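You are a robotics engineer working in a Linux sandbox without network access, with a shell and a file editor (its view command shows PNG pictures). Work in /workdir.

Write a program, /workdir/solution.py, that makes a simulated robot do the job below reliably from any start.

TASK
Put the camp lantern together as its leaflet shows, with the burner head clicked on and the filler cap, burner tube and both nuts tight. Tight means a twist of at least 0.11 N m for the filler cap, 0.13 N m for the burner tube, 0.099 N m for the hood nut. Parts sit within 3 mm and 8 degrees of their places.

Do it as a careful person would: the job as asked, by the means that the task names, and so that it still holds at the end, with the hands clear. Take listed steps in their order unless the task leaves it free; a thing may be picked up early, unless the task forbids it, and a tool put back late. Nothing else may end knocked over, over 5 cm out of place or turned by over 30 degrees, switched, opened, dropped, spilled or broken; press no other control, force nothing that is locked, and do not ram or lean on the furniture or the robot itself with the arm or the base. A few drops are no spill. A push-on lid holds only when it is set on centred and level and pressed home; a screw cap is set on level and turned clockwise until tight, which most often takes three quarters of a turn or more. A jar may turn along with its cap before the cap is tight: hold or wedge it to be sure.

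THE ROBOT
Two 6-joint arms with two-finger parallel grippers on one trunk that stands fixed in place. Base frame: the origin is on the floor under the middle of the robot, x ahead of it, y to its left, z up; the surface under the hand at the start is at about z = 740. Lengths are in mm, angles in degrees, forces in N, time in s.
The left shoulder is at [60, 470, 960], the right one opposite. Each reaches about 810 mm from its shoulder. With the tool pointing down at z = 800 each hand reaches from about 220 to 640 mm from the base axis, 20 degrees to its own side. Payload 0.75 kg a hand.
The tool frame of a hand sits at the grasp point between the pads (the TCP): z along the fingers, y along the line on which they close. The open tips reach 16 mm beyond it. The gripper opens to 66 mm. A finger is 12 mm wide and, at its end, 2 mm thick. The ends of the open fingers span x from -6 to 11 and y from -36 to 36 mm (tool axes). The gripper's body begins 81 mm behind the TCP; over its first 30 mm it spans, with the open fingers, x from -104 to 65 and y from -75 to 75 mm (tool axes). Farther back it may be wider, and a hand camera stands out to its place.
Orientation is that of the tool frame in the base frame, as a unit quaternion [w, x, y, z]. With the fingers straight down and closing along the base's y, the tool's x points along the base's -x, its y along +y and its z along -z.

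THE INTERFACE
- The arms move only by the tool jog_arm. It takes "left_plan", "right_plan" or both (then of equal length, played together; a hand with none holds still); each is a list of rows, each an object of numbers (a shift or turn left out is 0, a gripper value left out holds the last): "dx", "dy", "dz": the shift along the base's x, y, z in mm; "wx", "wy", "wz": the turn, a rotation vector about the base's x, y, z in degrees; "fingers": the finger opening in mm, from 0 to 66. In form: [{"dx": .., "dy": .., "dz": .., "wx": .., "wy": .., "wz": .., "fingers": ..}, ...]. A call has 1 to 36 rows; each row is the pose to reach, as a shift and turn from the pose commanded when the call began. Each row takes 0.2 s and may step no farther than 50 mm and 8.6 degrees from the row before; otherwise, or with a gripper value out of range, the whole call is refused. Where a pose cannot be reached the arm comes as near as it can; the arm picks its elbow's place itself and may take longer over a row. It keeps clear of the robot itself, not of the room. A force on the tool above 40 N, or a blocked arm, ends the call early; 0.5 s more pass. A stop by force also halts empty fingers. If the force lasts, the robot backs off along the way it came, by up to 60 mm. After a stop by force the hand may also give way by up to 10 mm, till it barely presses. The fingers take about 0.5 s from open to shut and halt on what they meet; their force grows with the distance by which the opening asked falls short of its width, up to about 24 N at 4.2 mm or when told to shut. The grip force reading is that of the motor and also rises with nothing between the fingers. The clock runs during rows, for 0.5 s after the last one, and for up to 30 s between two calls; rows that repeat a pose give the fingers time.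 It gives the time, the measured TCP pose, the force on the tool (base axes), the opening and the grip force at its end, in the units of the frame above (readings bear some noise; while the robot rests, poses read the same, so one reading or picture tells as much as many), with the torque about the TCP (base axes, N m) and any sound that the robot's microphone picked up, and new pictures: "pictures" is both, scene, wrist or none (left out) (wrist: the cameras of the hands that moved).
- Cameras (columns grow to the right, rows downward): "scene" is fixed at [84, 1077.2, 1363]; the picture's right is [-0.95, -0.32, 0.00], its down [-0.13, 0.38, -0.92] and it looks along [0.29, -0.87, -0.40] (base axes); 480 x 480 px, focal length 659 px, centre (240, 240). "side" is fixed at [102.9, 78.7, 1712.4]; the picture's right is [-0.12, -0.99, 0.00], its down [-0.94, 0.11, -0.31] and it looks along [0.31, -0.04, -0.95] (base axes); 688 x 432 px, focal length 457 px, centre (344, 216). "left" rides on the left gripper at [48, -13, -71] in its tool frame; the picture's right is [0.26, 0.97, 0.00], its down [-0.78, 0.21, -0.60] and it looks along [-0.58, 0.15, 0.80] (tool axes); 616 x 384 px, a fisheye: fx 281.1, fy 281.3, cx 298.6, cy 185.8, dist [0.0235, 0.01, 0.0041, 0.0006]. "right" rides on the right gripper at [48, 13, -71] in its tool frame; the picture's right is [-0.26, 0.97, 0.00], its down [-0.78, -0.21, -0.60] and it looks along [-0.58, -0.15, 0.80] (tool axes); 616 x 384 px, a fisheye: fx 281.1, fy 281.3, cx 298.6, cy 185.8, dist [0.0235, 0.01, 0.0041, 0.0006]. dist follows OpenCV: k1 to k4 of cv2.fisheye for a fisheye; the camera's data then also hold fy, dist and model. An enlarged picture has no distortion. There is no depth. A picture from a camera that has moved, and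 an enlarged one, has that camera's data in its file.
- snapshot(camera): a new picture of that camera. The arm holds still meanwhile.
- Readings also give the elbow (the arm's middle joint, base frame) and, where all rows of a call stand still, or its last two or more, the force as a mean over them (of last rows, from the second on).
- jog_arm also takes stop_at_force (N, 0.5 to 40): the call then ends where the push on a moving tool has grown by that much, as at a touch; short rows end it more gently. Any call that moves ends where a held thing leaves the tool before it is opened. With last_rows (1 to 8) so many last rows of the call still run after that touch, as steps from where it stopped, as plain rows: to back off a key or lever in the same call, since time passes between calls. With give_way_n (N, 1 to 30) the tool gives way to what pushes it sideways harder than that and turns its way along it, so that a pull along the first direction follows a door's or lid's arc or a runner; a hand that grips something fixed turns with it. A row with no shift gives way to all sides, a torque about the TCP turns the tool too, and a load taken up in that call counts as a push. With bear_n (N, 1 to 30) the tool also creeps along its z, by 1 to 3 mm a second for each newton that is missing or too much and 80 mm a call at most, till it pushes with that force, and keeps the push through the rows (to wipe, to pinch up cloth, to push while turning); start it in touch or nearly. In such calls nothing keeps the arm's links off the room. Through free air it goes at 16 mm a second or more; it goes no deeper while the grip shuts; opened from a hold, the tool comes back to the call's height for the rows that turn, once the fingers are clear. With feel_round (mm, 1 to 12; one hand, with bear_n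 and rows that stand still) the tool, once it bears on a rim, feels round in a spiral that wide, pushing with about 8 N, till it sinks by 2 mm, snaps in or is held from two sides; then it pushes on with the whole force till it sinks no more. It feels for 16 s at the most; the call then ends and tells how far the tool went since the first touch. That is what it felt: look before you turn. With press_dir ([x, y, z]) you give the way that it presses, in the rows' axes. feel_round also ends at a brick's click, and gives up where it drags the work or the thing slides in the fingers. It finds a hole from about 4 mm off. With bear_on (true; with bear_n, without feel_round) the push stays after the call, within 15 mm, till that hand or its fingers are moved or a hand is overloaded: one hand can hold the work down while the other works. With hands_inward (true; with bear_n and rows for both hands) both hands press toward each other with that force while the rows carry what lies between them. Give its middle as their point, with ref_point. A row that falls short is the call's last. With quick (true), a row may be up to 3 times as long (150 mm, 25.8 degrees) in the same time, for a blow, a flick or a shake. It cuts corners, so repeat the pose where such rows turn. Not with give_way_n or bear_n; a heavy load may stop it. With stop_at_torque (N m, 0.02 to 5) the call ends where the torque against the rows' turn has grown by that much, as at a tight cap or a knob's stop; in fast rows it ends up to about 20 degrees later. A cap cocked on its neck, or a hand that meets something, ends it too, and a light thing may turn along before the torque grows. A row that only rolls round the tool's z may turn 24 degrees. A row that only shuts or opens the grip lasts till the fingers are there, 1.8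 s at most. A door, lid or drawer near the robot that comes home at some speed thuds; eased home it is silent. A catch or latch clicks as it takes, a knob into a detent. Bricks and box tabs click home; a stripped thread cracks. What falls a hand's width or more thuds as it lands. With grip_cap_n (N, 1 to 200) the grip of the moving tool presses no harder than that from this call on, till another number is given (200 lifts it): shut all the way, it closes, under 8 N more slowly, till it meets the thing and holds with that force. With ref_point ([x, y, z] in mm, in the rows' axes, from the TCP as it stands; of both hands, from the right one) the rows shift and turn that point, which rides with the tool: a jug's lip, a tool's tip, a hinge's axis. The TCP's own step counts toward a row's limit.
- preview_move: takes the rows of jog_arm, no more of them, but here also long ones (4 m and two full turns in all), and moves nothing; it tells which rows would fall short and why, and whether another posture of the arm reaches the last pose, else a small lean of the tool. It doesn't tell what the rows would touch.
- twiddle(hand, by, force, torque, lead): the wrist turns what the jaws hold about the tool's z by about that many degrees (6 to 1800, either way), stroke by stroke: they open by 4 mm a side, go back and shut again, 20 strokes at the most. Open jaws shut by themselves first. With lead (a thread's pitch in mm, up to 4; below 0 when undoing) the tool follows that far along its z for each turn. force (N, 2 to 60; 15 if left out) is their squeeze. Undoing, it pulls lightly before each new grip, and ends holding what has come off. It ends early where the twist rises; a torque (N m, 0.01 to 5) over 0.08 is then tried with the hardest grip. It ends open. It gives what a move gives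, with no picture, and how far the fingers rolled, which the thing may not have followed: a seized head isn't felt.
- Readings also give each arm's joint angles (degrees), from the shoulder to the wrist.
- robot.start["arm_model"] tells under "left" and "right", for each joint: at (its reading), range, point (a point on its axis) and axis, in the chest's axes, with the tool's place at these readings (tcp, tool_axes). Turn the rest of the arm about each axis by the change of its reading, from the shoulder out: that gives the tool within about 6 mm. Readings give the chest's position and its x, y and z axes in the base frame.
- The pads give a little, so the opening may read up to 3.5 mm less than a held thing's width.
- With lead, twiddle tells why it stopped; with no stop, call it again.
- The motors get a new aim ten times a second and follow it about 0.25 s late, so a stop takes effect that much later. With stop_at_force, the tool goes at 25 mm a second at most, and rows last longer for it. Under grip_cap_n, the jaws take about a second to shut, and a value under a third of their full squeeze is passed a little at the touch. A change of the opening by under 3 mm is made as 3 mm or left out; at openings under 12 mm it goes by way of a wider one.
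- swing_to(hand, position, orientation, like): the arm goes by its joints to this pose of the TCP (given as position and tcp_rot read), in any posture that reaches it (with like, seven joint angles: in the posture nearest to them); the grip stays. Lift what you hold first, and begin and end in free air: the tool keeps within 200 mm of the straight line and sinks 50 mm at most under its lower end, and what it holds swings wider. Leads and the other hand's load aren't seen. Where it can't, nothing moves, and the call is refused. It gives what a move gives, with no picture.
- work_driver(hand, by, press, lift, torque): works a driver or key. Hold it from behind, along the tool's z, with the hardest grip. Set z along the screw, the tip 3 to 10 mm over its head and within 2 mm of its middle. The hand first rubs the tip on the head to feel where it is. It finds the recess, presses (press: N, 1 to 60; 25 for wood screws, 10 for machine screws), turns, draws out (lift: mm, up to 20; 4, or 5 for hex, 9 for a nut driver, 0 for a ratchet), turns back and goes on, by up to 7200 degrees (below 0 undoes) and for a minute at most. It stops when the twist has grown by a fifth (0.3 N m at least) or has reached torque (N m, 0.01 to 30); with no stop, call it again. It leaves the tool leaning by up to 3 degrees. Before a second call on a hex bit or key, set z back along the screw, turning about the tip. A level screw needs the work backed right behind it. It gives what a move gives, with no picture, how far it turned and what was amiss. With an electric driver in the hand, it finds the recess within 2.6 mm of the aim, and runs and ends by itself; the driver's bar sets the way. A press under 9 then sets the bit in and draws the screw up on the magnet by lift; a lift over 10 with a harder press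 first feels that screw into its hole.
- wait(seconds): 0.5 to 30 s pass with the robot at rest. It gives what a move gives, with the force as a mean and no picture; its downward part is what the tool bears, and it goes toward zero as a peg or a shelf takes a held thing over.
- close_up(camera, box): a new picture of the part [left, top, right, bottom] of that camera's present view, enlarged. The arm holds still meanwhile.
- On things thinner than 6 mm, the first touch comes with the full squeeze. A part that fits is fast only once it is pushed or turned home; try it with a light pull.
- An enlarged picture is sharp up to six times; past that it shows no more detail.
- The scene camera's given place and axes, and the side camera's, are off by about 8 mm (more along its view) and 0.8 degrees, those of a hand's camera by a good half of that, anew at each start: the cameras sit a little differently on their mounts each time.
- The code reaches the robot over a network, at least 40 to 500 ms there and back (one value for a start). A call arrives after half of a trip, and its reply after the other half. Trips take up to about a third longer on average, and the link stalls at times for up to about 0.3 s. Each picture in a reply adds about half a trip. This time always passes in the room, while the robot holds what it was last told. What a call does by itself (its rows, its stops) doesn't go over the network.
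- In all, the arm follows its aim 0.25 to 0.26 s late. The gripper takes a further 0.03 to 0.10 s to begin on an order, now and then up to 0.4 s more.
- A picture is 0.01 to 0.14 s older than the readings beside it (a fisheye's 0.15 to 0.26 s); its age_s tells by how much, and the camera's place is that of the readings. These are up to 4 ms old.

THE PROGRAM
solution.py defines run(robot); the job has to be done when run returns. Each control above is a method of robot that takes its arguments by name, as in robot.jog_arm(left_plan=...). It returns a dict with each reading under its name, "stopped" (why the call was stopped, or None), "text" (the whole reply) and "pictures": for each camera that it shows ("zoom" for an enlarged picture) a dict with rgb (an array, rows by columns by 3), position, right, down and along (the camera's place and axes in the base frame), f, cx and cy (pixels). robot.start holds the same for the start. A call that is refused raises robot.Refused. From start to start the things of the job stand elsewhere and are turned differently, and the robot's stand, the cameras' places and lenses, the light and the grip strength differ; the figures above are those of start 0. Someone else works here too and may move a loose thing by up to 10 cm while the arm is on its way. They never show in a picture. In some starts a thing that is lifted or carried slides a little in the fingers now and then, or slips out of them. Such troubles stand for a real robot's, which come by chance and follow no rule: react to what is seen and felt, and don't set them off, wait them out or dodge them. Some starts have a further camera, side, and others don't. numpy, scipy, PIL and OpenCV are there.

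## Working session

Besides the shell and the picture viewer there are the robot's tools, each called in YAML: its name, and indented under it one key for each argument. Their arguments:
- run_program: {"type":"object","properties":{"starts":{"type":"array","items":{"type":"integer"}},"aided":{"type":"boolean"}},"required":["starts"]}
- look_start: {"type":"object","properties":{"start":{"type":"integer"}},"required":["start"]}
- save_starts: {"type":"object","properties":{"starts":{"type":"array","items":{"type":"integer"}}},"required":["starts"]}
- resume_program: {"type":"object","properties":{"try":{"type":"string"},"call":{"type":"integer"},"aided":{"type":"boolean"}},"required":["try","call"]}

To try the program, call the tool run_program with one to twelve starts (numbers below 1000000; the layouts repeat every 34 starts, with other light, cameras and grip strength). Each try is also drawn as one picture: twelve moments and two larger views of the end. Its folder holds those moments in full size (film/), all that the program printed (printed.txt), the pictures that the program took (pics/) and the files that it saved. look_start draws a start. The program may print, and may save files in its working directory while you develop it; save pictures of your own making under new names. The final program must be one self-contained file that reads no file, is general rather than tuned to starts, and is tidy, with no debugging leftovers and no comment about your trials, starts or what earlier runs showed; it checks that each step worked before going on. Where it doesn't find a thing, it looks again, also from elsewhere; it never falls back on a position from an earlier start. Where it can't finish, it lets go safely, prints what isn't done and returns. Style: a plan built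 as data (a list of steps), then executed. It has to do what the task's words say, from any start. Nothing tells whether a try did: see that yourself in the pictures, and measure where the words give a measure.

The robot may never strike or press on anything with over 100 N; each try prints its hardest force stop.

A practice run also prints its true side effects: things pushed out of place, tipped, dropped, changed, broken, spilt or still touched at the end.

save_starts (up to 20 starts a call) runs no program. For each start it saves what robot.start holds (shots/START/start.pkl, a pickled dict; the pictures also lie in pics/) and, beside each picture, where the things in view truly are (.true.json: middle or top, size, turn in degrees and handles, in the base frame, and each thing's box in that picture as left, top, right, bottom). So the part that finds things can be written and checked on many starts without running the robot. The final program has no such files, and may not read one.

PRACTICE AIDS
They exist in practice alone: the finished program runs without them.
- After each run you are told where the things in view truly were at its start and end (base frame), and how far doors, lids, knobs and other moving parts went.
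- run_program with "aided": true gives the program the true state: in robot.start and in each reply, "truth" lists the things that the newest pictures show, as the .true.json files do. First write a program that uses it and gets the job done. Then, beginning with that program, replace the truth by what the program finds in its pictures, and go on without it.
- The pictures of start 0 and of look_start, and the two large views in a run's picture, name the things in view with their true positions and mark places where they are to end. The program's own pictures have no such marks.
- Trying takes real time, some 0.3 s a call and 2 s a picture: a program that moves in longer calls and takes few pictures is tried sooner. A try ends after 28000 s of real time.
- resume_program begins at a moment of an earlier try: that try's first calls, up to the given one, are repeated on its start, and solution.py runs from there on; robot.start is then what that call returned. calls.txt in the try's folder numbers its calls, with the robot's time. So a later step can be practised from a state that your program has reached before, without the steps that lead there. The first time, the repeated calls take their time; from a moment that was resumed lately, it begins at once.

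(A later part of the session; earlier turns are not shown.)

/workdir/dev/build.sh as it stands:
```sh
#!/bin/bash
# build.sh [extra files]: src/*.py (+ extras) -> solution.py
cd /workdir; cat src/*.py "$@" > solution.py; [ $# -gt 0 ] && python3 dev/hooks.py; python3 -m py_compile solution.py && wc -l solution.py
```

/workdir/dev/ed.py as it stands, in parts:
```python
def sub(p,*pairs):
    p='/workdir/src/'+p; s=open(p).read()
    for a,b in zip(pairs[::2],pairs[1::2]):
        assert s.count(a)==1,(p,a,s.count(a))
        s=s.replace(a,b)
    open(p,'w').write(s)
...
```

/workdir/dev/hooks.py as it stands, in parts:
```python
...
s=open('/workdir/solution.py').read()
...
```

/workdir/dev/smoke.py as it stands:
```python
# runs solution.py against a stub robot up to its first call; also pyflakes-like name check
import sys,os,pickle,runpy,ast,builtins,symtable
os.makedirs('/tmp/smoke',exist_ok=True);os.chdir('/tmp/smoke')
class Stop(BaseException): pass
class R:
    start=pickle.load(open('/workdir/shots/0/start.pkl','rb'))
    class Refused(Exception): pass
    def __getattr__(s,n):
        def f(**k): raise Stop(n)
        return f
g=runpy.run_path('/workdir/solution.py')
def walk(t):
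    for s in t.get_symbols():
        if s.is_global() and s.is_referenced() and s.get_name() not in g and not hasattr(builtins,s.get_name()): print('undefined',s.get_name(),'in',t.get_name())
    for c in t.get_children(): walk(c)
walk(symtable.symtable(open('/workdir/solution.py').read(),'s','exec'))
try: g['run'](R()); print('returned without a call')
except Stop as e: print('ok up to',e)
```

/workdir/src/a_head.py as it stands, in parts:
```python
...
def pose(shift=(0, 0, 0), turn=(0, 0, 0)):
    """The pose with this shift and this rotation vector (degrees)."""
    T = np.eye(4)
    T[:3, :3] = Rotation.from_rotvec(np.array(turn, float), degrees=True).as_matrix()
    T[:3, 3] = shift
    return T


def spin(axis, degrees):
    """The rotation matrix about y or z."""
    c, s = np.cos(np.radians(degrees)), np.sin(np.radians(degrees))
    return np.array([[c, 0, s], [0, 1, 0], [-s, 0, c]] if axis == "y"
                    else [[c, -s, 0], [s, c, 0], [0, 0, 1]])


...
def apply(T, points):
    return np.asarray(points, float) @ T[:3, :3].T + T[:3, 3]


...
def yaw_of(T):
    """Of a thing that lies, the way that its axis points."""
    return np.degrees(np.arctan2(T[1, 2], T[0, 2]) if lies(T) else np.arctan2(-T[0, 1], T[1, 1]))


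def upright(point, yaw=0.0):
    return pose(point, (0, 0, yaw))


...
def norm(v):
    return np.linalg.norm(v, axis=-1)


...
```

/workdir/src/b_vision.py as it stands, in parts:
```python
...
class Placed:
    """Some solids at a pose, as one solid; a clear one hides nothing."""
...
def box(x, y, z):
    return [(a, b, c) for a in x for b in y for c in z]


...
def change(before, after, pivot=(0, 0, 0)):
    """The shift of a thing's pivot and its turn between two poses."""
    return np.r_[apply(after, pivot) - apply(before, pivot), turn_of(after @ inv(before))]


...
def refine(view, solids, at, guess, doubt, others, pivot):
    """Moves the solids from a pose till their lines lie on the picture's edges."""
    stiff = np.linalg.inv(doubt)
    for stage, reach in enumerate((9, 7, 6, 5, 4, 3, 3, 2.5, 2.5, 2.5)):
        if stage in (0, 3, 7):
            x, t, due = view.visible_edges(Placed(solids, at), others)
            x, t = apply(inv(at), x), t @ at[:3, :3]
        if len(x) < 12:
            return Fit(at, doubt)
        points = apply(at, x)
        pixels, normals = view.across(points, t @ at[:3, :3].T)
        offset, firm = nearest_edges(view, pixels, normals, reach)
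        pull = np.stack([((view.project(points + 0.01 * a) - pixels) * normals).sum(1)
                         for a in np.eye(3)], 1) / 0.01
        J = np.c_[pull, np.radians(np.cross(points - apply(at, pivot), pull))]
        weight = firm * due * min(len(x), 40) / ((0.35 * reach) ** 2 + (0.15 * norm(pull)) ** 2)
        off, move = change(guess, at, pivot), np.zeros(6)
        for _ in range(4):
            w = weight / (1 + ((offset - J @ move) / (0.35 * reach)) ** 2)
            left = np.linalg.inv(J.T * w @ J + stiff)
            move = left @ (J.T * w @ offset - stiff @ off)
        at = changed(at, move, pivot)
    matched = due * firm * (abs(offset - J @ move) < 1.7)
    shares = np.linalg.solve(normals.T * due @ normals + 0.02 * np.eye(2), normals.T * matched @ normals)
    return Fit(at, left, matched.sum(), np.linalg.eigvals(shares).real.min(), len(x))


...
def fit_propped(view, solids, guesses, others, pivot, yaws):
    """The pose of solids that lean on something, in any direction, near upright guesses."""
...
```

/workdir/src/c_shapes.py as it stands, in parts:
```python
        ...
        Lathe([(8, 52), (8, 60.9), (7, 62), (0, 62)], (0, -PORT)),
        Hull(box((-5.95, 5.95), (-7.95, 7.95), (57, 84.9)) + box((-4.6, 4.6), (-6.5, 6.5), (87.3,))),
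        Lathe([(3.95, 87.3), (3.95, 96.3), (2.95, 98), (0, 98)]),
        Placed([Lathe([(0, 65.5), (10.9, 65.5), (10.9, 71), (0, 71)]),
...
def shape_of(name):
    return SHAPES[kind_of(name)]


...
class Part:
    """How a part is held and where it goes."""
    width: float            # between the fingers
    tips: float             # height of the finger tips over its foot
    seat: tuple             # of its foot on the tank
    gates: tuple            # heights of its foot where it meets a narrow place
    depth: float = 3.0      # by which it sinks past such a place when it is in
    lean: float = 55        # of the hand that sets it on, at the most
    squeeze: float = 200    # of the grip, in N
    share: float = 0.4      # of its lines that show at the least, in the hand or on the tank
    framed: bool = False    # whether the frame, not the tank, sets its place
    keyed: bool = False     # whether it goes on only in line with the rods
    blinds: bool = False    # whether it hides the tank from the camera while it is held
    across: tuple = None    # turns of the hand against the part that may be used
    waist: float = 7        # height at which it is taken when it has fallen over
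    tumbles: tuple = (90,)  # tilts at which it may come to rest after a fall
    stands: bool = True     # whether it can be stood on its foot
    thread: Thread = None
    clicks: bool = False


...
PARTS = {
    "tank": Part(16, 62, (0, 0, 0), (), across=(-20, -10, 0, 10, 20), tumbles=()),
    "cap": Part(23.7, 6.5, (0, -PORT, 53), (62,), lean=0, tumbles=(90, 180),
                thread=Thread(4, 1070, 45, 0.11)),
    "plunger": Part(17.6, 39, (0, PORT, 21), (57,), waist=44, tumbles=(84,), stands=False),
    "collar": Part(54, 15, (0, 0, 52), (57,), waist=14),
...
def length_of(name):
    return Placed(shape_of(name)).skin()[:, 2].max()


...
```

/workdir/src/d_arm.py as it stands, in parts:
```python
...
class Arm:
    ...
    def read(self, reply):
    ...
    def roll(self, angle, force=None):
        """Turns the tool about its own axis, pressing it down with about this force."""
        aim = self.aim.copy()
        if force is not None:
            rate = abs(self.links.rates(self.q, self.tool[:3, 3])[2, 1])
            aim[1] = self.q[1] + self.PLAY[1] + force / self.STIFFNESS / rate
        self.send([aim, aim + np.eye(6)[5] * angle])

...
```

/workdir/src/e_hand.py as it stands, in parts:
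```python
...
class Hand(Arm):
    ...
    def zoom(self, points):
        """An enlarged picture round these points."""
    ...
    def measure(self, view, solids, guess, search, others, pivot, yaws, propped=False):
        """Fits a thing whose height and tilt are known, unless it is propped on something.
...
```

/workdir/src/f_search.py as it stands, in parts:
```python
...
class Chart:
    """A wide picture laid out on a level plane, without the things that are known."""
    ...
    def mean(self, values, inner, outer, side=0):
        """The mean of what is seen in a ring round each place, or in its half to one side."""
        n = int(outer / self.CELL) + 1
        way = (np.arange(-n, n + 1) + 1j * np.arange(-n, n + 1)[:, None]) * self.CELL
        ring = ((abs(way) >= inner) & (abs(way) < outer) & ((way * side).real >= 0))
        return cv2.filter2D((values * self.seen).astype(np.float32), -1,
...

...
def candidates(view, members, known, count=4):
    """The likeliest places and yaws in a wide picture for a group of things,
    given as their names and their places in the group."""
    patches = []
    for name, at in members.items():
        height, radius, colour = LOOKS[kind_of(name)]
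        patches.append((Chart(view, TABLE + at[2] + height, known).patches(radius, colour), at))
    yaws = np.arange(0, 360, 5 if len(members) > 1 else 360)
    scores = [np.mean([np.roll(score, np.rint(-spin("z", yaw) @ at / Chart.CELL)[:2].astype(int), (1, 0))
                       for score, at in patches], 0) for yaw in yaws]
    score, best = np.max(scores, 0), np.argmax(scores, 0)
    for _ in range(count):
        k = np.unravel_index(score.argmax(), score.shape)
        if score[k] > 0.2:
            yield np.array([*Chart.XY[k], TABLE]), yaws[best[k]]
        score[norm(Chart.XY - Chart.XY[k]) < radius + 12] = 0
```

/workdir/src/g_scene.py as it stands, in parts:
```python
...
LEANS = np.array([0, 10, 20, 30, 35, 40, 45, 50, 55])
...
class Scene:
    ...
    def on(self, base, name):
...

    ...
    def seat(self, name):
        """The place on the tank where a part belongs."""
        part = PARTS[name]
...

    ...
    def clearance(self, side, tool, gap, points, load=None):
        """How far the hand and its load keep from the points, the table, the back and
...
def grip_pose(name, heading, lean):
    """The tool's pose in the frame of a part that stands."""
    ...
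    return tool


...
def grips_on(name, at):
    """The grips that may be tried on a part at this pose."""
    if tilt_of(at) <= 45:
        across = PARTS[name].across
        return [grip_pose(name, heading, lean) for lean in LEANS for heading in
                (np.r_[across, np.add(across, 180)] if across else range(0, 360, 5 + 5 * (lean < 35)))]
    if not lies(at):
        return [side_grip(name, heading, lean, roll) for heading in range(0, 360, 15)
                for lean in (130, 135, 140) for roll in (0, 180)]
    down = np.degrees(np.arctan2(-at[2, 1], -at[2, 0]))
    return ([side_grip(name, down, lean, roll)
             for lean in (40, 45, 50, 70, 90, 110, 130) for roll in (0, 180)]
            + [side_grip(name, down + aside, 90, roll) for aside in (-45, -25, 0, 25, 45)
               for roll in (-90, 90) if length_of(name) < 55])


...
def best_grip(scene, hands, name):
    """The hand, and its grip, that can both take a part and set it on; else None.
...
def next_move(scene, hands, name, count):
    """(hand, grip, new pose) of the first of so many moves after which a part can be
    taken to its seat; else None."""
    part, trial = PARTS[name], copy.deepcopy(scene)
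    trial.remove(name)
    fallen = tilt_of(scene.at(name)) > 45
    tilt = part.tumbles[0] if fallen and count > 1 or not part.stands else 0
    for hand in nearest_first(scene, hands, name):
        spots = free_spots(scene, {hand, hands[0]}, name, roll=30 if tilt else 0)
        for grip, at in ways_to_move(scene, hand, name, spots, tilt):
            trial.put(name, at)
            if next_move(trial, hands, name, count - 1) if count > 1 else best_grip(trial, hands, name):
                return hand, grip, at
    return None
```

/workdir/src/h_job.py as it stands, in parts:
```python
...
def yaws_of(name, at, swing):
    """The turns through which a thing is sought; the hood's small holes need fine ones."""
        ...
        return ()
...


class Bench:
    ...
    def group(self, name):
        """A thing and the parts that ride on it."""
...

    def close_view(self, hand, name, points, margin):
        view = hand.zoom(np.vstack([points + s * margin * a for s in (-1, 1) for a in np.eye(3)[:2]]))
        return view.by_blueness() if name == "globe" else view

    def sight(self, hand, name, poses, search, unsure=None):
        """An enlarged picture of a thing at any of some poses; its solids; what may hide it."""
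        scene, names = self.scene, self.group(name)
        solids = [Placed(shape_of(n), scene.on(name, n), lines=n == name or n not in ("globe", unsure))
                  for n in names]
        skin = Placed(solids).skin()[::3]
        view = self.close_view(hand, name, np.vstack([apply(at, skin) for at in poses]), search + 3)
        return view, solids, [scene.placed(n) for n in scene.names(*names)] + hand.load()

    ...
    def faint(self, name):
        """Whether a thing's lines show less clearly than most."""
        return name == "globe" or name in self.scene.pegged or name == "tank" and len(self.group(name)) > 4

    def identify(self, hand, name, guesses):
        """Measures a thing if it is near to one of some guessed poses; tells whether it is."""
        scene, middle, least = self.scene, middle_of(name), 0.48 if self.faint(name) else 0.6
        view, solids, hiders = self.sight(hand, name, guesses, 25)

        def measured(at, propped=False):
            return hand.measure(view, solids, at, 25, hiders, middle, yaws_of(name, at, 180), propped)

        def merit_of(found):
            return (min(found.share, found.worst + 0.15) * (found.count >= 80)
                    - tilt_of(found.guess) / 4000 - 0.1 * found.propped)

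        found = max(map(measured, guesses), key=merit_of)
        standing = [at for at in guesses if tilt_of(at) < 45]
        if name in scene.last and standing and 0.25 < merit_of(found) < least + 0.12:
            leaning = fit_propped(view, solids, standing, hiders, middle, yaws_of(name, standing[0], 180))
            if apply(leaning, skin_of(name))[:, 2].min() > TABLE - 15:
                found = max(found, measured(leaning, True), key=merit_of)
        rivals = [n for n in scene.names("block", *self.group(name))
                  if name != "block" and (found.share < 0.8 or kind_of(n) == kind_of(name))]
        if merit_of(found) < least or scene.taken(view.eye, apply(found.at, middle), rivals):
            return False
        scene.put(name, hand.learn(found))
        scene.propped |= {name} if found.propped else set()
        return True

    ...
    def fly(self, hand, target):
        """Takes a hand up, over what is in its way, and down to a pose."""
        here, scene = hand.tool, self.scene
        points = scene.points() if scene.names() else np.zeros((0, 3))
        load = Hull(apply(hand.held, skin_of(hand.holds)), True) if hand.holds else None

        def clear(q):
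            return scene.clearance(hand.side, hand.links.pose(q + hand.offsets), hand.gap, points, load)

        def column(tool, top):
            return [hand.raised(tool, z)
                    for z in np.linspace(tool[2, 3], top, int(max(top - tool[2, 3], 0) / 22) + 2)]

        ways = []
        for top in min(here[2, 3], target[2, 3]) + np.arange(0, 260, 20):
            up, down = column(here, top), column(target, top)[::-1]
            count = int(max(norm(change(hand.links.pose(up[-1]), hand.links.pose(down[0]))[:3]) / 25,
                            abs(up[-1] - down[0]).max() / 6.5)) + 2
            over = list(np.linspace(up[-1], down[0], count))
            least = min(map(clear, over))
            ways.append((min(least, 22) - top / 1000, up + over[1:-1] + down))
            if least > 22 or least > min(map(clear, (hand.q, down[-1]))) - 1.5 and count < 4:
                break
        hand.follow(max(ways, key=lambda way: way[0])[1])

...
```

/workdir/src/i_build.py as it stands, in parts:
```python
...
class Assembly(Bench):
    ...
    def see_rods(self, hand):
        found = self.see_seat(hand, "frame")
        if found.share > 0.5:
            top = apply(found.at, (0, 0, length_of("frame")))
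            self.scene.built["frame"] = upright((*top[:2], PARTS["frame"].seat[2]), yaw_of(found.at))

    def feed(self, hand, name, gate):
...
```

```bash
cd /workdir; cat > /tmp/e2.py <<'EOF'
def rep(f,a,b):
    f='/workdir/src/'+f; s=open(f).read(); assert s.count(a)==1,(f,a,s.count(a)); open(f,'w').write(s.replace(a,b))
rep('b_vision.py','''    shares = np.linalg.solve(normals.T * due @ normals + 0.02 * np.eye(2), normals.T * matched @ normals)
''','''    shares = np.linalg.solve(normals.T * due @ normals + 0.02 * np.eye(2),
                             normals.T * matched @ normals)
''')
rep('c_shapes.py','''(57, 84.9)) + box((-4.6''','''(57, 84.9))
             + box((-4.6''')
rep('f_search.py','''    yaws = np.arange(0, 360, 5 if len(members) > 1 else 360)
    scores = [np.mean([np.roll(score, np.rint(-spin("z", yaw) @ at / Chart.CELL)[:2].astype(int), (1, 0))
                       for score, at in patches], 0) for yaw in yaws]
''','''
    def centred(score, offset):
        return np.roll(score, np.rint(-offset[:2] / Chart.CELL).astype(int), (1, 0))

    yaws = np.arange(0, 360, 5 if len(members) > 1 else 360)
    scores = [np.mean([centred(score, spin("z", yaw) @ at) for score, at in patches], 0)
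              for yaw in yaws]
''')
rep('g_scene.py','''        across = PARTS[name].across
        return [grip_pose(name, heading, lean) for lean in LEANS for heading in
                (np.r_[across, np.add(across, 180)] if across else range(0, 360, 5 + 5 * (lean < 35)))]
''','''        across = [turn + half for half in (0, 180) for turn in PARTS[name].across]
        return [grip_pose(name, heading, lean) for lean in LEANS
                for heading in across or range(0, 360, 10 if lean < 35 else 5)]
''')
rep('c_shapes.py','''    across: tuple = None    #''','''    across: tuple = ()      #''')
rep('g_scene.py','''            if next_move(trial, hands, name, count - 1) if count > 1 else best_grip(trial, hands, name):
''','''            if (best_grip(trial, hands, name) if count == 1
                    else next_move(trial, hands, name, count - 1)):
''')
rep('h_job.py','''        view = hand.zoom(np.vstack([points + s * margin * a for s in (-1, 1) for a in np.eye(3)[:2]]))
''','''        sides = [(margin, 0, 0), (-margin, 0, 0), (0, margin, 0), (0, -margin, 0)]
        view = hand.zoom(np.vstack([points + side for side in sides]))
''')
rep('h_job.py','''        solids = [Placed(shape_of(n), scene.on(name, n), lines=n == name or n not in ("globe", unsure))
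                  for n in names]
''','''        solids = [Placed(shape_of(n), scene.on(name, n),
                         lines=n == name or n not in ("globe", unsure)) for n in names]
''')
rep('h_job.py','''        return name == "globe" or name in self.scene.pegged or name == "tank" and len(self.group(name)) > 4
''','''        return (name == "globe" or name in self.scene.pegged
                or name == "tank" and len(self.scene.built) > 3)
''')
rep('h_job.py','''            return hand.measure(view, solids, at, 25, hiders, middle, yaws_of(name, at, 180), propped)
''','''            yaws = yaws_of(name, at, 180)
            return hand.measure(view, solids, at, 25, hiders, middle, yaws, propped)
''')
rep('h_job.py','''fit_propped(view, solids, standing, hiders, middle, yaws_of(name, standing[0], 180))
''','''fit_propped(view, solids, standing, hiders, middle,
                                  yaws_of(name, standing[0], 180))
''')
rep('h_job.py','''            return scene.clearance(hand.side, hand.links.pose(q + hand.offsets), hand.gap, points, load)
''','''            tool = hand.links.pose(q + hand.offsets)
            return scene.clearance(hand.side, tool, hand.gap, points, load)
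''')
rep('h_job.py','''            count = int(max(norm(change(hand.links.pose(up[-1]), hand.links.pose(down[0]))[:3]) / 25,
                            abs(up[-1] - down[0]).max() / 6.5)) + 2
''','''            shift = change(hand.links.pose(up[-1]), hand.links.pose(down[0]))[:3]
            count = int(max(norm(shift) / 25, abs(up[-1] - down[0]).max() / 6.5)) + 2
''')
rep('i_build.py','''            top = apply(found.at, (0, 0, length_of("frame")))
            self.scene.built["frame"] = upright((*top[:2], PARTS["frame"].seat[2]), yaw_of(found.at))
''','''            x, y, _ = apply(found.at, (0, 0, length_of("frame")))
            self.scene.built["frame"] = upright((x, y, PARTS["frame"].seat[2]), yaw_of(found.at))
''')
EOF
python3 /tmp/e2.py; awk 'length>100' src/*.py | wc -l; dev/build.sh dev/debug.py; python3 dev/smoke.py; cd dev; timeout 400 python3 p2.py 2 3 0 5 9 17 24 26 30 33; python3 w1.py 2>&1 | tail -5
```

```text
0
2160 solution.py
undefined radius in top
undefined count in top
undefined k in top
undefined BLOB in run
undefined FIRST in run
undefined LAST in run
ok up to jog_arm
0 T[475 255]-20 MOVE globe:r0->[270 -80]t0 MOVE hood:r20->[ 285 -100]t0 19s
5 T[530 255]-20 MOVE collar:l0->[400 285]t0 MOVE globe:r0->[270 -60]t0 MOVE hood:r20->[285 -80]t0 21s
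9 T[305  45]-20 10s
17 T[285  55]-20 MOVE frame:r0->[ 390 -290]t0 9s
24 T[500 175]-20 MOVE mantle:l0->[405 295]t0 MOVE globe:r0->[270 -55]t0 MOVE hood:r20->[285 -70]t0 23s
26 T[470 255]-20 frame:l55 MOVE globe:r0->[270 -80]t0 MOVE hood:r30->[ 285 -100]t0 20s
30 T[295  40]-20 10s
33 T[285  80]-20 mantle:l45 8s
146 87 collar 0.87 0.88 w0.81 n416 t0 ACC [716 283 739]
147 939 globe 0.66 0.66 w0.62 n509 t1 ACC [ 504 -209  736]
148 400 frame 0.82 0.83 w0.75 n300 t0 ACC [407 -62 742]
148 879 mantle 0.77 0.77 w0.71 n102 t0 ACC [689 108 741]
149 913 globe 0.63 0.63 w0.56 n411 t0 ACC [ 547 -234  737]
```

run_program:
  starts: [160,161,162,163,164,165,166,167,168,169,170,171]

```text
start 160: the program ran to its end; ended at 2968 s after 1794 calls; force stops 0; side effects: none; picture: runs/044_start160/film.png
truly, at the start (base frame, mm): pump plunger middle [300.0, 184.0, 770.0], turned -85.0 degrees; slotted collar middle [503.0, 320.0, 754.0], turned -74.0 degrees; lantern frame middle [418.0, -111.0, 782.0], turned -103.0 degrees; hard mantle middle [525.0, 194.0, 754.0], turned -102.0 degrees; glass globe middle [530.0, -259.0, 774.0], turned -103.0 degrees; lantern hood middle [555.0, -116.0, 748.0], turned -84.0 degrees; filler cap middle [305.0, 126.0, 774.0], turned -85.0 degrees; burner tube middle [310.0, 68.0, 781.0], turned -85.0 degrees; burner head middle [386.0, 75.0, 774.0], turned -85.0 degrees; hood nut middle [375.0, 191.0, 777.0], turned -85.0 degrees; hood nut middle [381.0, 133.0, 777.0], turned -85.0 degrees; drilled parts block middle [343.0, 129.0, 757.0], turned -85.0 degrees; lantern tank middle [523.0, 50.0, 789.0], turned -90.0 degrees
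truly, at the end (base frame, mm): pump plunger middle [532.0, 190.0, 786.0], turned -152.0 degrees; slotted collar middle [503.0, 162.0, 806.0], turned -164.0 degrees; lantern frame middle [503.0, 163.0, 862.0], turned -141.0 degrees; hard mantle middle [503.0, 163.0, 867.0], turned 163.0 degrees; glass globe middle [502.0, 162.0, 857.0], turned -111.0 degrees; lantern hood middle [503.0, 163.0, 899.0], turned -141.0 degrees; filler cap middle [473.0, 135.0, 800.0], turned -163.0 degrees; burner tube middle [503.0, 163.0, 842.0], turned 165.0 degrees; burner head middle [503.0, 163.0, 857.0], turned 13.0 degrees; hood nut middle [531.0, 186.0, 904.0], turned 166.0 degrees; hood nut middle [474.0, 139.0, 904.0], turned -40.0 degrees; friction plate middle [460.0, -388.0, 754.0], turned -76.0 degrees; long plate rest middle [460.0, -460.0, 746.0], turned -90.0 degrees; friction plate middle [460.0, -532.0, 754.0], turned -90.0 degrees; drilled parts block middle [343.0, 130.0, 757.0], turned -85.0 degrees; lantern tank middle [498.0, 168.0, 789.0], turned -137.0 degrees

start 161: the program ran to its end; ended at 2532 s after 1707 calls; force stops 0; side effects: none; picture: runs/044_start161/film.png
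truly, at the start (base frame, mm): pump plunger middle [357.0, 220.0, 770.0], turned -86.0 degrees; slotted collar middle [654.0, 301.0, 754.0], turned -104.0 degrees; lantern frame middle [440.0, -76.0, 782.0], turned -93.0 degrees; hard mantle middle [620.0, 186.0, 754.0], turned -97.0 degrees; glass globe middle [470.0, -214.0, 774.0], turned -68.0 degrees; lantern hood middle [661.0, -150.0, 748.0], turned -112.0 degrees; filler cap middle [362.0, 162.0, 774.0], turned -86.0 degrees; burner tube middle [366.0, 104.0, 781.0], turned -86.0 degrees; burner head middle [442.0, 109.0, 774.0], turned -86.0 degrees; hood nut middle [433.0, 225.0, 777.0], turned -86.0 degrees; hood nut middle [437.0, 167.0, 777.0], turned -86.0 degrees; drilled parts block middle [399.0, 165.0, 757.0], turned -86.0 degrees; lantern tank middle [573.0, 50.0, 789.0], turned -90.0 degrees
truly, at the end (base frame, mm): pump plunger middle [317.0, 51.0, 786.0], turned -134.0 degrees; slotted collar middle [297.0, 15.0, 806.0], turned -172.0 degrees; lantern frame middle [298.0, 15.0, 862.0], turned -119.0 degrees; hard mantle middle [299.0, 15.0, 867.0], turned 166.0 degrees; glass globe middle [298.0, 15.0, 857.0], turned -48.0 degrees; lantern hood middle [298.0, 16.0, 899.0], turned -119.0 degrees; filler cap middle [279.0, -21.0, 800.0], turned -153.0 degrees; burner tube middle [298.0, 15.0, 842.0], turned 76.0 degrees; burner head middle [298.0, 15.0, 857.0], turned -172.0 degrees; hood nut middle [316.0, 47.0, 904.0], turned 177.0 degrees; hood nut middle [280.0, -17.0, 904.0], turned 143.0 degrees; friction plate middle [510.0, -388.0, 754.0], turned -76.0 degrees; drilled parts block middle [400.0, 164.0, 757.0], turned -86.0 degrees; long plate rest middle [510.0, -460.0, 746.0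], turned -90.0 degrees; friction plate middle [510.0, -532.0, 754.0], turned -90.0 degrees; lantern tank middle [292.0, 18.0, 789.0], turned -118.0 degrees

start 162: the program ran to its end; ended at 2836 s after 1782 calls; force stops 0; side effects: none; picture: runs/044_start162/film.png
truly, at the start (base frame, mm): pump plunger middle [330.0, 153.0, 770.0], turned -88.0 degrees; slotted collar middle [549.0, 122.0, 754.0], turned -107.0 degrees; lantern frame middle [464.0, -145.0, 782.0], turned -69.0 degrees; hard mantle middle [552.0, 190.0, 754.0], turned -100.0 degrees; glass globe middle [510.0, -303.0, 774.0], turned -60.0 degrees; lantern hood middle [604.0, -133.0, 748.0], turned -89.0 degrees; filler cap middle [333.0, 95.0, 774.0], turned -88.0 degrees; burner tube middle [335.0, 38.0, 781.0], turned -88.0 degrees; burner head middle [411.0, 40.0, 774.0], turned -88.0 degrees; hood nut middle [406.0, 156.0, 777.0], turned -88.0 degrees; hood nut middle [409.0, 98.0, 777.0], turned -88.0 degrees; drilled parts block middle [371.0, 97.0, 757.0], turned -88.0 degrees; lantern tank middle [523.0, 0.0, 789.0], turned -90.0 degrees; friction plate middle [460.0, -438.0, 754.0], turned -76.0 degrees; long plate rest middle [460.0, -510.0, 746.0], turned -90.0 degrees; friction plate middle [605.0, -438.0, 754.0], turned -62.0 degrees
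truly, at the end (base frame, mm): pump plunger middle [340.0, 301.0, 786.0], turned -133.0 degrees; slotted collar middle [323.0, 264.0, 806.0], turned -165.0 degrees; lantern frame middle [322.0, 264.0, 862.0], turned -118.0 degrees; hard mantle middle [322.0, 264.0, 867.0], turned -178.0 degrees; glass globe middle [322.0, 264.0, 857.0], turned -38.0 degrees; lantern hood middle [322.0, 265.0, 899.0], turned 62.0 degrees; filler cap middle [304.0, 228.0, 800.0], turned -147.0 degrees; burner tube middle [322.0, 264.0, 842.0], turned -158.0 degrees; burner head middle [322.0, 264.0, 857.0], turned -147.0 degrees; hood nut middle [340.0, 297.0, 904.0], turned -172.0 degrees; hood nut middle [305.0, 232.0, 904.0], turned 162.0 degrees; lantern tank middle [316.0, 267.0, 789.0], turned -117.0 degrees; friction plate middle [460.0, -438.0, 754.0], turned -76.0 degrees; long plate rest middle [460.0, -510.0, 746.0], turned -90.0 degrees; friction plate middle [460.0, -582.0, 754.0], turned -90.0 degrees; drilled parts block middle [370.0, 97.0, 757.0], turned -87.0 degrees

start 163: the program ran to its end; ended at 2880 s after 1569 calls; force stops 0; side effects: none; picture: runs/044_start163/film.png
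truly, at the start (base frame, mm): pump plunger middle [350.0, 282.0, 770.0], turned -92.0 degrees; slotted collar middle [585.0, 303.0, 754.0], turned -111.0 degrees; lantern frame middle [417.0, -82.0, 782.0], turned -101.0 degrees; hard mantle middle [607.0, 153.0, 754.0], turned -103.0 degrees; glass globe middle [465.0, -203.0, 774.0], turned -100.0 degrees; lantern hood middle [581.0, -180.0, 748.0], turned -118.0 degrees; filler cap middle [348.0, 225.0, 774.0], turned -92.0 degrees; burner tube middle [346.0, 167.0, 781.0], turned -92.0 degrees; burner head middle [422.0, 164.0, 774.0], turned -92.0 degrees; hood nut middle [426.0, 280.0, 777.0], turned -92.0 degrees; hood nut middle [424.0, 222.0, 777.0], turned -92.0 degrees; drilled parts block middle [386.0, 223.0, 757.0], turned -92.0 degrees; lantern tank middle [523.0, 50.0, 789.0], turned -90.0 degrees; friction plate middle [460.0, -388.0, 754.0], turned -76.0 degrees
truly, at the end (base frame, mm): pump plunger middle [317.0, 90.0, 786.0], turned -144.0 degrees; slotted collar middle [300.0, 53.0, 806.0], turned -179.0 degrees; lantern frame middle [300.0, 54.0, 862.0], turned -118.0 degrees; hard mantle middle [300.0, 54.0, 867.0], turned 170.0 degrees; glass globe middle [300.0, 53.0, 857.0], turned -64.0 degrees; lantern hood middle [300.0, 55.0, 899.0], turned -118.0 degrees; filler cap middle [281.0, 17.0, 800.0], turned -161.0 degrees; burner tube middle [299.0, 54.0, 842.0], turned -142.0 degrees; burner head middle [299.0, 54.0, 857.0], turned -167.0 degrees; hood nut middle [317.0, 87.0, 904.0], turned 157.0 degrees; hood nut middle [282.0, 21.0, 904.0], turned 133.0 degrees; friction plate middle [460.0, -388.0, 754.0], turned -76.0 degrees; drilled parts block middle [388.0, 222.0, 757.0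], turned -93.0 degrees; long plate rest middle [460.0, -460.0, 746.0], turned -90.0 degrees; friction plate middle [460.0, -532.0, 754.0], turned -90.0 degrees; lantern tank middle [293.0, 57.0, 789.0], turned -116.0 degrees

start 164: the program ran to its end; ended at 2939 s after 1644 calls; force stops 0; side effects: none; picture: runs/044_start164/film.png
truly, at the start (base frame, mm): pump plunger middle [456.0, 335.0, 770.0], turned -91.0 degrees; slotted collar middle [682.0, 329.0, 754.0], turned -124.0 degrees; lantern frame middle [450.0, 2.0, 782.0], turned -79.0 degrees; hard mantle middle [591.0, 217.0, 754.0], turned -68.0 degrees; glass globe middle [489.0, -161.0, 774.0], turned -108.0 degrees; lantern hood middle [608.0, -88.0, 748.0], turned -133.0 degrees; filler cap middle [455.0, 277.0, 774.0], turned -91.0 degrees; burner tube middle [454.0, 219.0, 781.0], turned -91.0 degrees; burner head middle [530.0, 217.0, 774.0], turned -91.0 degrees; hood nut middle [532.0, 333.0, 777.0], turned -91.0 degrees; hood nut middle [531.0, 275.0, 777.0], turned -91.0 degrees; lantern tank middle [623.0, 100.0, 789.0], turned -90.0 degrees; drilled parts block middle [493.0, 276.0, 757.0], turned -91.0 degrees
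truly, at the end (base frame, mm): pump plunger middle [368.0, 84.0, 786.0], turned -177.0 degrees; slotted collar middle [350.0, 48.0, 806.0], turned -64.0 degrees; lantern frame middle [350.0, 48.0, 862.0], turned -118.0 degrees; hard mantle middle [349.0, 49.0, 867.0], turned -175.0 degrees; glass globe middle [350.0, 47.0, 857.0], turned -85.0 degrees; lantern hood middle [350.0, 48.0, 899.0], turned -118.0 degrees; filler cap middle [331.0, 12.0, 800.0], turned 176.0 degrees; burner tube middle [350.0, 48.0, 842.0], turned 158.0 degrees; burner head middle [350.0, 48.0, 857.0], turned 173.0 degrees; hood nut middle [367.0, 81.0, 904.0], turned 146.0 degrees; hood nut middle [333.0, 15.0, 904.0], turned 111.0 degrees; drilled parts block middle [493.0, 276.0, 757.0], turned -91.0 degrees; friction plate middle [560.0, -338.0, 754.0], turned -76.0 degrees; long plate rest middle [560.0, -410.0, 746.0], turned -90.0 degrees; friction plate middle [560.0, -482.0, 754.0], turned -90.0 degrees; lantern tank middle [344.0, 51.0, 789.0], turned -117.0 degrees

start 165: the program ran to its end; ended at 2718 s after 1690 calls; force stops 0; side effects: none; picture: runs/044_start165/film.png
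truly, at the start (base frame, mm): pump plunger middle [407.0, 276.0, 770.0], turned -72.0 degrees; slotted collar middle [710.0, 292.0, 754.0], turned -70.0 degrees; lantern frame middle [509.0, -90.0, 782.0], turned -75.0 degrees; hard mantle middle [636.0, 151.0, 754.0], turned -97.0 degrees; glass globe middle [469.0, -194.0, 774.0], turned -70.0 degrees; lantern hood middle [663.0, -115.0, 748.0], turned -104.0 degrees; filler cap middle [425.0, 220.0, 774.0], turned -72.0 degrees; burner tube middle [444.0, 165.0, 781.0], turned -72.0 degrees; burner head middle [516.0, 189.0, 774.0], turned -72.0 degrees; hood nut middle [479.0, 299.0, 777.0], turned -72.0 degrees; hood nut middle [498.0, 244.0, 777.0], turned -72.0 degrees; lantern tank middle [573.0, 50.0, 789.0], turned -90.0 degrees; drilled parts block middle [462.0, 232.0, 757.0], turned -72.0 degrees
truly, at the end (base frame, mm): pump plunger middle [335.0, 96.0, 786.0], turned -134.0 degrees; slotted collar middle [319.0, 59.0, 806.0], turned -4.0 degrees; lantern frame middle [319.0, 58.0, 862.0], turned -114.0 degrees; hard mantle middle [320.0, 59.0, 867.0], turned -1.0 degrees; glass globe middle [319.0, 59.0, 857.0], turned -35.0 degrees; lantern hood middle [319.0, 59.0, 899.0], turned -114.0 degrees; filler cap middle [303.0, 21.0, 800.0], turned 162.0 degrees; burner tube middle [319.0, 59.0, 842.0], turned -157.0 degrees; burner head middle [319.0, 59.0, 857.0], turned -143.0 degrees; hood nut middle [334.0, 92.0, 904.0], turned -178.0 degrees; hood nut middle [304.0, 25.0, 904.0], turned 151.0 degrees; drilled parts block middle [462.0, 232.0, 757.0], turned -72.0 degrees; friction plate middle [510.0, -388.0, 754.0], turned -76.0 degrees; long plate rest middle [510.0, -460.0, 746.0], turned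 -90.0 degrees; friction plate middle [510.0, -532.0, 754.0], turned -90.0 degrees; lantern tank middle [313.0, 61.0, 789.0], turned -114.0 degrees
screw on the filler cap: the cap is not where it was
screw on the second nut: cannot see the nut 2 in its place

start 166: the program ran to its end; ended at 2436 s after 1615 calls; force stops 0; side effects: none; picture: runs/044_start166/film.png
truly, at the start (base frame, mm): pump plunger middle [375.0, 221.0, 770.0], turned -77.0 degrees; slotted collar middle [604.0, 237.0, 754.0], turned -116.0 degrees; lantern frame middle [485.0, -119.0, 782.0], turned -95.0 degrees; hard mantle middle [541.0, 135.0, 754.0], turned -104.0 degrees; glass globe middle [576.0, -306.0, 774.0], turned -96.0 degrees; lantern hood middle [610.0, -132.0, 748.0], turned -90.0 degrees; filler cap middle [388.0, 165.0, 774.0], turned -77.0 degrees; burner tube middle [401.0, 108.0, 781.0], turned -77.0 degrees; burner head middle [475.0, 125.0, 774.0], turned -77.0 degrees; hood nut middle [449.0, 238.0, 777.0], turned -77.0 degrees; hood nut middle [462.0, 182.0, 777.0], turned -77.0 degrees; drilled parts block middle [425.0, 173.0, 757.0], turned -77.0 degrees; lantern tank middle [523.0, 0.0, 789.0], turned -90.0 degrees
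truly, at the end (base frame, mm): pump plunger middle [325.0, 72.0, 786.0], turned -137.0 degrees; slotted collar middle [306.0, 36.0, 806.0], turned 171.0 degrees; lantern frame middle [306.0, 36.0, 862.0], turned -121.0 degrees; hard mantle middle [307.0, 36.0, 867.0], turned 148.0 degrees; glass globe middle [306.0, 36.0, 857.0], turned -56.0 degrees; lantern hood middle [307.0, 37.0, 899.0], turned -121.0 degrees; filler cap middle [287.0, 0.0, 800.0], turned -157.0 degrees; burner tube middle [306.0, 36.0, 842.0], turned 176.0 degrees; burner head middle [306.0, 36.0, 857.0], turned -149.0 degrees; hood nut middle [325.0, 68.0, 904.0], turned 175.0 degrees; hood nut middle [287.0, 4.0, 904.0], turned 141.0 degrees; friction plate middle [460.0, -438.0, 754.0], turned -76.0 degrees; long plate rest middle [460.0, -510.0, 746.0], turned -90.0 degrees; drilled parts block middle [425.0, 174.0, 757.0], turned -77.0 degrees; friction plate middle [460.0, -582.0, 754.0], turned -90.0 degrees; friction plate middle [605.0, -438.0, 754.0], turned -62.0 degrees
screw on the second nut: cannot see the nut 2 in its place

start 167: the program ran to its end; ended at 2838 s after 1746 calls; force stops 0; side effects: none; picture: runs/044_start167/film.png
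truly, at the start (base frame, mm): pump plunger middle [375.0, 189.0, 770.0], turned -98.0 degrees; slotted collar middle [701.0, 228.0, 754.0], turned -62.0 degrees; lantern frame middle [398.0, -96.0, 782.0], turned -85.0 degrees; hard mantle middle [599.0, 97.0, 754.0], turned -106.0 degrees; glass globe middle [553.0, -248.0, 774.0], turned -63.0 degrees; lantern hood middle [666.0, -152.0, 748.0], turned -89.0 degrees; filler cap middle [367.0, 132.0, 774.0], turned -98.0 degrees; burner tube middle [359.0, 74.0, 781.0], turned -98.0 degrees; burner head middle [434.0, 64.0, 774.0], turned -98.0 degrees; hood nut middle [450.0, 179.0, 777.0], turned -98.0 degrees; hood nut middle [442.0, 121.0, 777.0], turned -98.0 degrees; drilled parts block middle [404.0, 126.0, 757.0], turned -98.0 degrees; lantern tank middle [573.0, 0.0, 789.0], turned -90.0 degrees; friction plate middle [510.0, -438.0, 754.0], turned -76.0 degrees
truly, at the end (base frame, mm): pump plunger middle [293.0, 47.0, 786.0], turned -148.0 degrees; slotted collar middle [275.0, 10.0, 806.0], turned -135.0 degrees; lantern frame middle [275.0, 11.0, 862.0], turned -117.0 degrees; hard mantle middle [276.0, 11.0, 867.0], turned 180.0 degrees; glass globe middle [275.0, 10.0, 857.0], turned -28.0 degrees; lantern hood middle [275.0, 11.0, 899.0], turned 63.0 degrees; filler cap middle [257.0, -26.0, 800.0], turned -166.0 degrees; burner tube middle [275.0, 11.0, 842.0], turned 161.0 degrees; burner head middle [275.0, 11.0, 857.0], turned -170.0 degrees; hood nut middle [291.0, 44.0, 904.0], turned 167.0 degrees; hood nut middle [258.0, -22.0, 904.0], turned 148.0 degrees; friction plate middle [510.0, -438.0, 754.0], turned -76.0 degrees; long plate rest middle [510.0, -510.0, 746.0], turned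 -90.0 degrees; drilled parts block middle [404.0, 127.0, 757.0], turned -98.0 degrees; friction plate middle [510.0, -582.0, 754.0], turned -90.0 degrees; lantern tank middle [269.0, 14.0, 789.0], turned -117.0 degrees
put on the collar: the collar is not where it was

start 168: the program ran to its end; ended at 2785 s after 1823 calls; force stops 0; side effects: none; picture: runs/044_start168/film.png
truly, at the start (base frame, mm): pump plunger middle [479.0, 322.0, 770.0], turned -88.0 degrees; slotted collar middle [698.0, 268.0, 754.0], turned -81.0 degrees; lantern frame middle [439.0, -11.0, 782.0], turned -96.0 degrees; hard mantle middle [644.0, 166.0, 754.0], turned -128.0 degrees; glass globe middle [428.0, -153.0, 774.0], turned -126.0 degrees; lantern hood middle [594.0, -84.0, 748.0], turned -69.0 degrees; filler cap middle [480.0, 264.0, 774.0], turned -88.0 degrees; burner tube middle [482.0, 206.0, 781.0], turned -88.0 degrees; burner head middle [558.0, 208.0, 774.0], turned -88.0 degrees; hood nut middle [555.0, 324.0, 777.0], turned -88.0 degrees; hood nut middle [556.0, 266.0, 777.0], turned -88.0 degrees; lantern tank middle [573.0, 50.0, 789.0], turned -90.0 degrees; drilled parts block middle [518.0, 265.0, 757.0], turned -88.0 degrees
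truly, at the end (base frame, mm): pump plunger middle [341.0, 76.0, 786.0], turned -168.0 degrees; slotted collar middle [322.0, 39.0, 806.0], turned -10.0 degrees; lantern frame middle [322.0, 40.0, 862.0], turned -119.0 degrees; hard mantle middle [322.0, 40.0, 867.0], turned -39.0 degrees; glass globe middle [322.0, 39.0, 857.0], turned -108.0 degrees; lantern hood middle [322.0, 40.0, 899.0], turned -119.0 degrees; filler cap middle [303.0, 4.0, 800.0], turned -175.0 degrees; burner tube middle [322.0, 40.0, 842.0], turned 165.0 degrees; burner head middle [322.0, 40.0, 857.0], turned -177.0 degrees; hood nut middle [340.0, 72.0, 904.0], turned 144.0 degrees; hood nut middle [304.0, 7.0, 904.0], turned 128.0 degrees; friction plate middle [510.0, -388.0, 754.0], turned -76.0 degrees; long plate rest middle [510.0, -460.0, 746.0], turned -90.0 degrees; drilled parts block middle [519.0, 266.0, 757.0], turned -89.0 degrees; friction plate middle [510.0, -532.0, 754.0], turned -90.0 degrees; lantern tank middle [316.0, 43.0, 789.0], turned -118.0 degrees
put on the globe: the globe does not go in

start 169: the program ran to its end; ended at 2790 s after 1628 calls; force stops 0; side effects: none; picture: runs/044_start169/film.png
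truly, at the start (base frame, mm): pump plunger middle [461.0, 238.0, 770.0], turned -80.0 degrees; slotted collar middle [669.0, 189.0, 754.0], turned -118.0 degrees; lantern frame middle [391.0, -11.0, 782.0], turned -77.0 degrees; hard mantle middle [697.0, 116.0, 754.0], turned -76.0 degrees; glass globe middle [529.0, -281.0, 774.0], turned -70.0 degrees; lantern hood middle [640.0, -225.0, 748.0], turned -100.0 degrees; filler cap middle [471.0, 181.0, 774.0], turned -80.0 degrees; burner tube middle [481.0, 123.0, 781.0], turned -80.0 degrees; burner head middle [556.0, 137.0, 774.0], turned -80.0 degrees; hood nut middle [536.0, 251.0, 777.0], turned -80.0 degrees; hood nut middle [546.0, 194.0, 777.0], turned -80.0 degrees; drilled parts block middle [508.0, 187.0, 757.0], turned -80.0 degrees; lantern tank middle [573.0, 0.0, 789.0], turned -90.0 degrees
truly, at the end (base frame, mm): pump plunger middle [300.0, 124.0, 786.0], turned -152.0 degrees; slotted collar middle [280.0, 89.0, 806.0], turned -34.0 degrees; lantern frame middle [280.0, 89.0, 862.0], turned -124.0 degrees; hard mantle middle [281.0, 89.0, 867.0], turned -165.0 degrees; glass globe middle [279.0, 89.0, 857.0], turned -33.0 degrees; lantern hood middle [280.0, 90.0, 899.0], turned -124.0 degrees; filler cap middle [259.0, 54.0, 800.0], turned -170.0 degrees; burner tube middle [280.0, 89.0, 842.0], turned -173.0 degrees; burner head middle [280.0, 89.0, 857.0], turned -173.0 degrees; hood nut middle [300.0, 120.0, 904.0], turned 169.0 degrees; hood nut middle [259.0, 58.0, 904.0], turned 148.0 degrees; friction plate middle [510.0, -438.0, 754.0], turned -76.0 degrees; lantern tank middle [274.0, 92.0, 789.0], turned -120.0 degrees; long plate rest middle [510.0, -510.0, 746.0], turned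 -90.0 degrees; drilled parts block middle [506.0, 188.0, 757.0], turned -79.0 degrees; friction plate middle [510.0, -582.0, 754.0], turned -90.0 degrees

start 170: the program ran to its end; ended at 2588 s after 1612 calls; force stops 0; side effects: none; picture: runs/044_start170/film.png
truly, at the start (base frame, mm): pump plunger middle [329.0, 154.0, 770.0], turned -85.0 degrees; slotted collar middle [589.0, 296.0, 754.0], turned -55.0 degrees; lantern frame middle [396.0, -55.0, 782.0], turned -89.0 degrees; hard mantle middle [624.0, 164.0, 754.0], turned -100.0 degrees; glass globe middle [542.0, -259.0, 774.0], turned -75.0 degrees; lantern hood middle [574.0, -118.0, 748.0], turned -76.0 degrees; filler cap middle [333.0, 96.0, 774.0], turned -85.0 degrees; burner tube middle [338.0, 38.0, 781.0], turned -85.0 degrees; burner head middle [414.0, 44.0, 774.0], turned -85.0 degrees; hood nut middle [404.0, 160.0, 777.0], turned -85.0 degrees; hood nut middle [409.0, 102.0, 777.0], turned -85.0 degrees; drilled parts block middle [371.0, 99.0, 757.0], turned -85.0 degrees; lantern tank middle [523.0, 50.0, 789.0], turned -90.0 degrees; friction plate middle [460.0, -388.0, 754.0], turned -76.0 degrees
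truly, at the end (base frame, mm): pump plunger middle [500.0, 295.0, 786.0], turned -119.0 degrees; slotted collar middle [487.0, 257.0, 806.0], turned -115.0 degrees; lantern frame middle [486.0, 256.0, 862.0], turned 70.0 degrees; hard mantle middle [487.0, 257.0, 867.0], turned 160.0 degrees; glass globe middle [486.0, 256.0, 857.0], turned -46.0 degrees; lantern hood middle [486.0, 257.0, 899.0], turned -109.0 degrees; filler cap middle [473.0, 218.0, 800.0], turned -135.0 degrees; burner tube middle [487.0, 257.0, 842.0], turned -155.0 degrees; burner head middle [487.0, 257.0, 857.0], turned -140.0 degrees; hood nut middle [474.0, 221.0, 904.0], turned -122.0 degrees; hood nut middle [498.0, 291.0, 904.0], turned 160.0 degrees; friction plate middle [460.0, -388.0, 754.0], turned -76.0 degrees; long plate rest middle [460.0, -460.0, 746.0], turned -90.0 degrees; lantern tank middle [480.0, 259.0, 789.0], turned -109.0 degrees; friction plate middle [460.0, -532.0, 754.0], turned -90.0 degrees; drilled parts block middle [371.0, 99.0, 757.0], turned -85.0 degrees

start 171: the program ran to its end; ended at 2499 s after 1554 calls; force stops 0; side effects: none; picture: runs/044_start171/film.png
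truly, at the start (base frame, mm): pump plunger middle [414.0, 252.0, 770.0], turned -123.0 degrees; slotted collar middle [618.0, 252.0, 754.0], turned -97.0 degrees; lantern frame middle [461.0, -133.0, 782.0], turned -63.0 degrees; hard mantle middle [558.0, 97.0, 754.0], turned -71.0 degrees; glass globe middle [596.0, -284.0, 774.0], turned -98.0 degrees; lantern hood middle [589.0, -169.0, 748.0], turned -103.0 degrees; filler cap middle [383.0, 203.0, 774.0], turned -123.0 degrees; burner tube middle [352.0, 154.0, 781.0], turned -123.0 degrees; burner head middle [416.0, 113.0, 774.0], turned -123.0 degrees; hood nut middle [478.0, 211.0, 777.0], turned -123.0 degrees; hood nut middle [447.0, 162.0, 777.0], turned -123.0 degrees; lantern tank middle [523.0, 0.0, 789.0], turned -90.0 degrees; drilled parts block middle [415.0, 183.0, 757.0], turned -123.0 degrees; friction plate middle [460.0, -438.0, 754.0], turned -76.0 degrees
truly, at the end (base frame, mm): pump plunger middle [324.0, 97.0, 786.0], turned 170.0 degrees; slotted collar middle [304.0, 62.0, 806.0], turned -157.0 degrees; lantern frame middle [304.0, 62.0, 862.0], turned -120.0 degrees; hard mantle middle [305.0, 62.0, 867.0], turned -150.0 degrees; glass globe middle [305.0, 62.0, 857.0], turned -59.0 degrees; lantern hood middle [304.0, 63.0, 899.0], turned -120.0 degrees; filler cap middle [284.0, 26.0, 800.0], turned 151.0 degrees; burner tube middle [304.0, 62.0, 842.0], turned 17.0 degrees; burner head middle [304.0, 62.0, 857.0], turned 171.0 degrees; hood nut middle [323.0, 94.0, 904.0], turned 143.0 degrees; hood nut middle [285.0, 30.0, 904.0], turned 96.0 degrees; friction plate middle [460.0, -438.0, 754.0], turned -76.0 degrees; long plate rest middle [460.0, -510.0, 746.0], turned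 -90.0 degrees; drilled parts block middle [415.0, 182.0, 757.0], turned -123.0 degrees; friction plate middle [460.0, -582.0, 754.0], turned -90.0 degrees; lantern tank middle [298.0, 65.0, 789.0], turned -120.0 degrees
```

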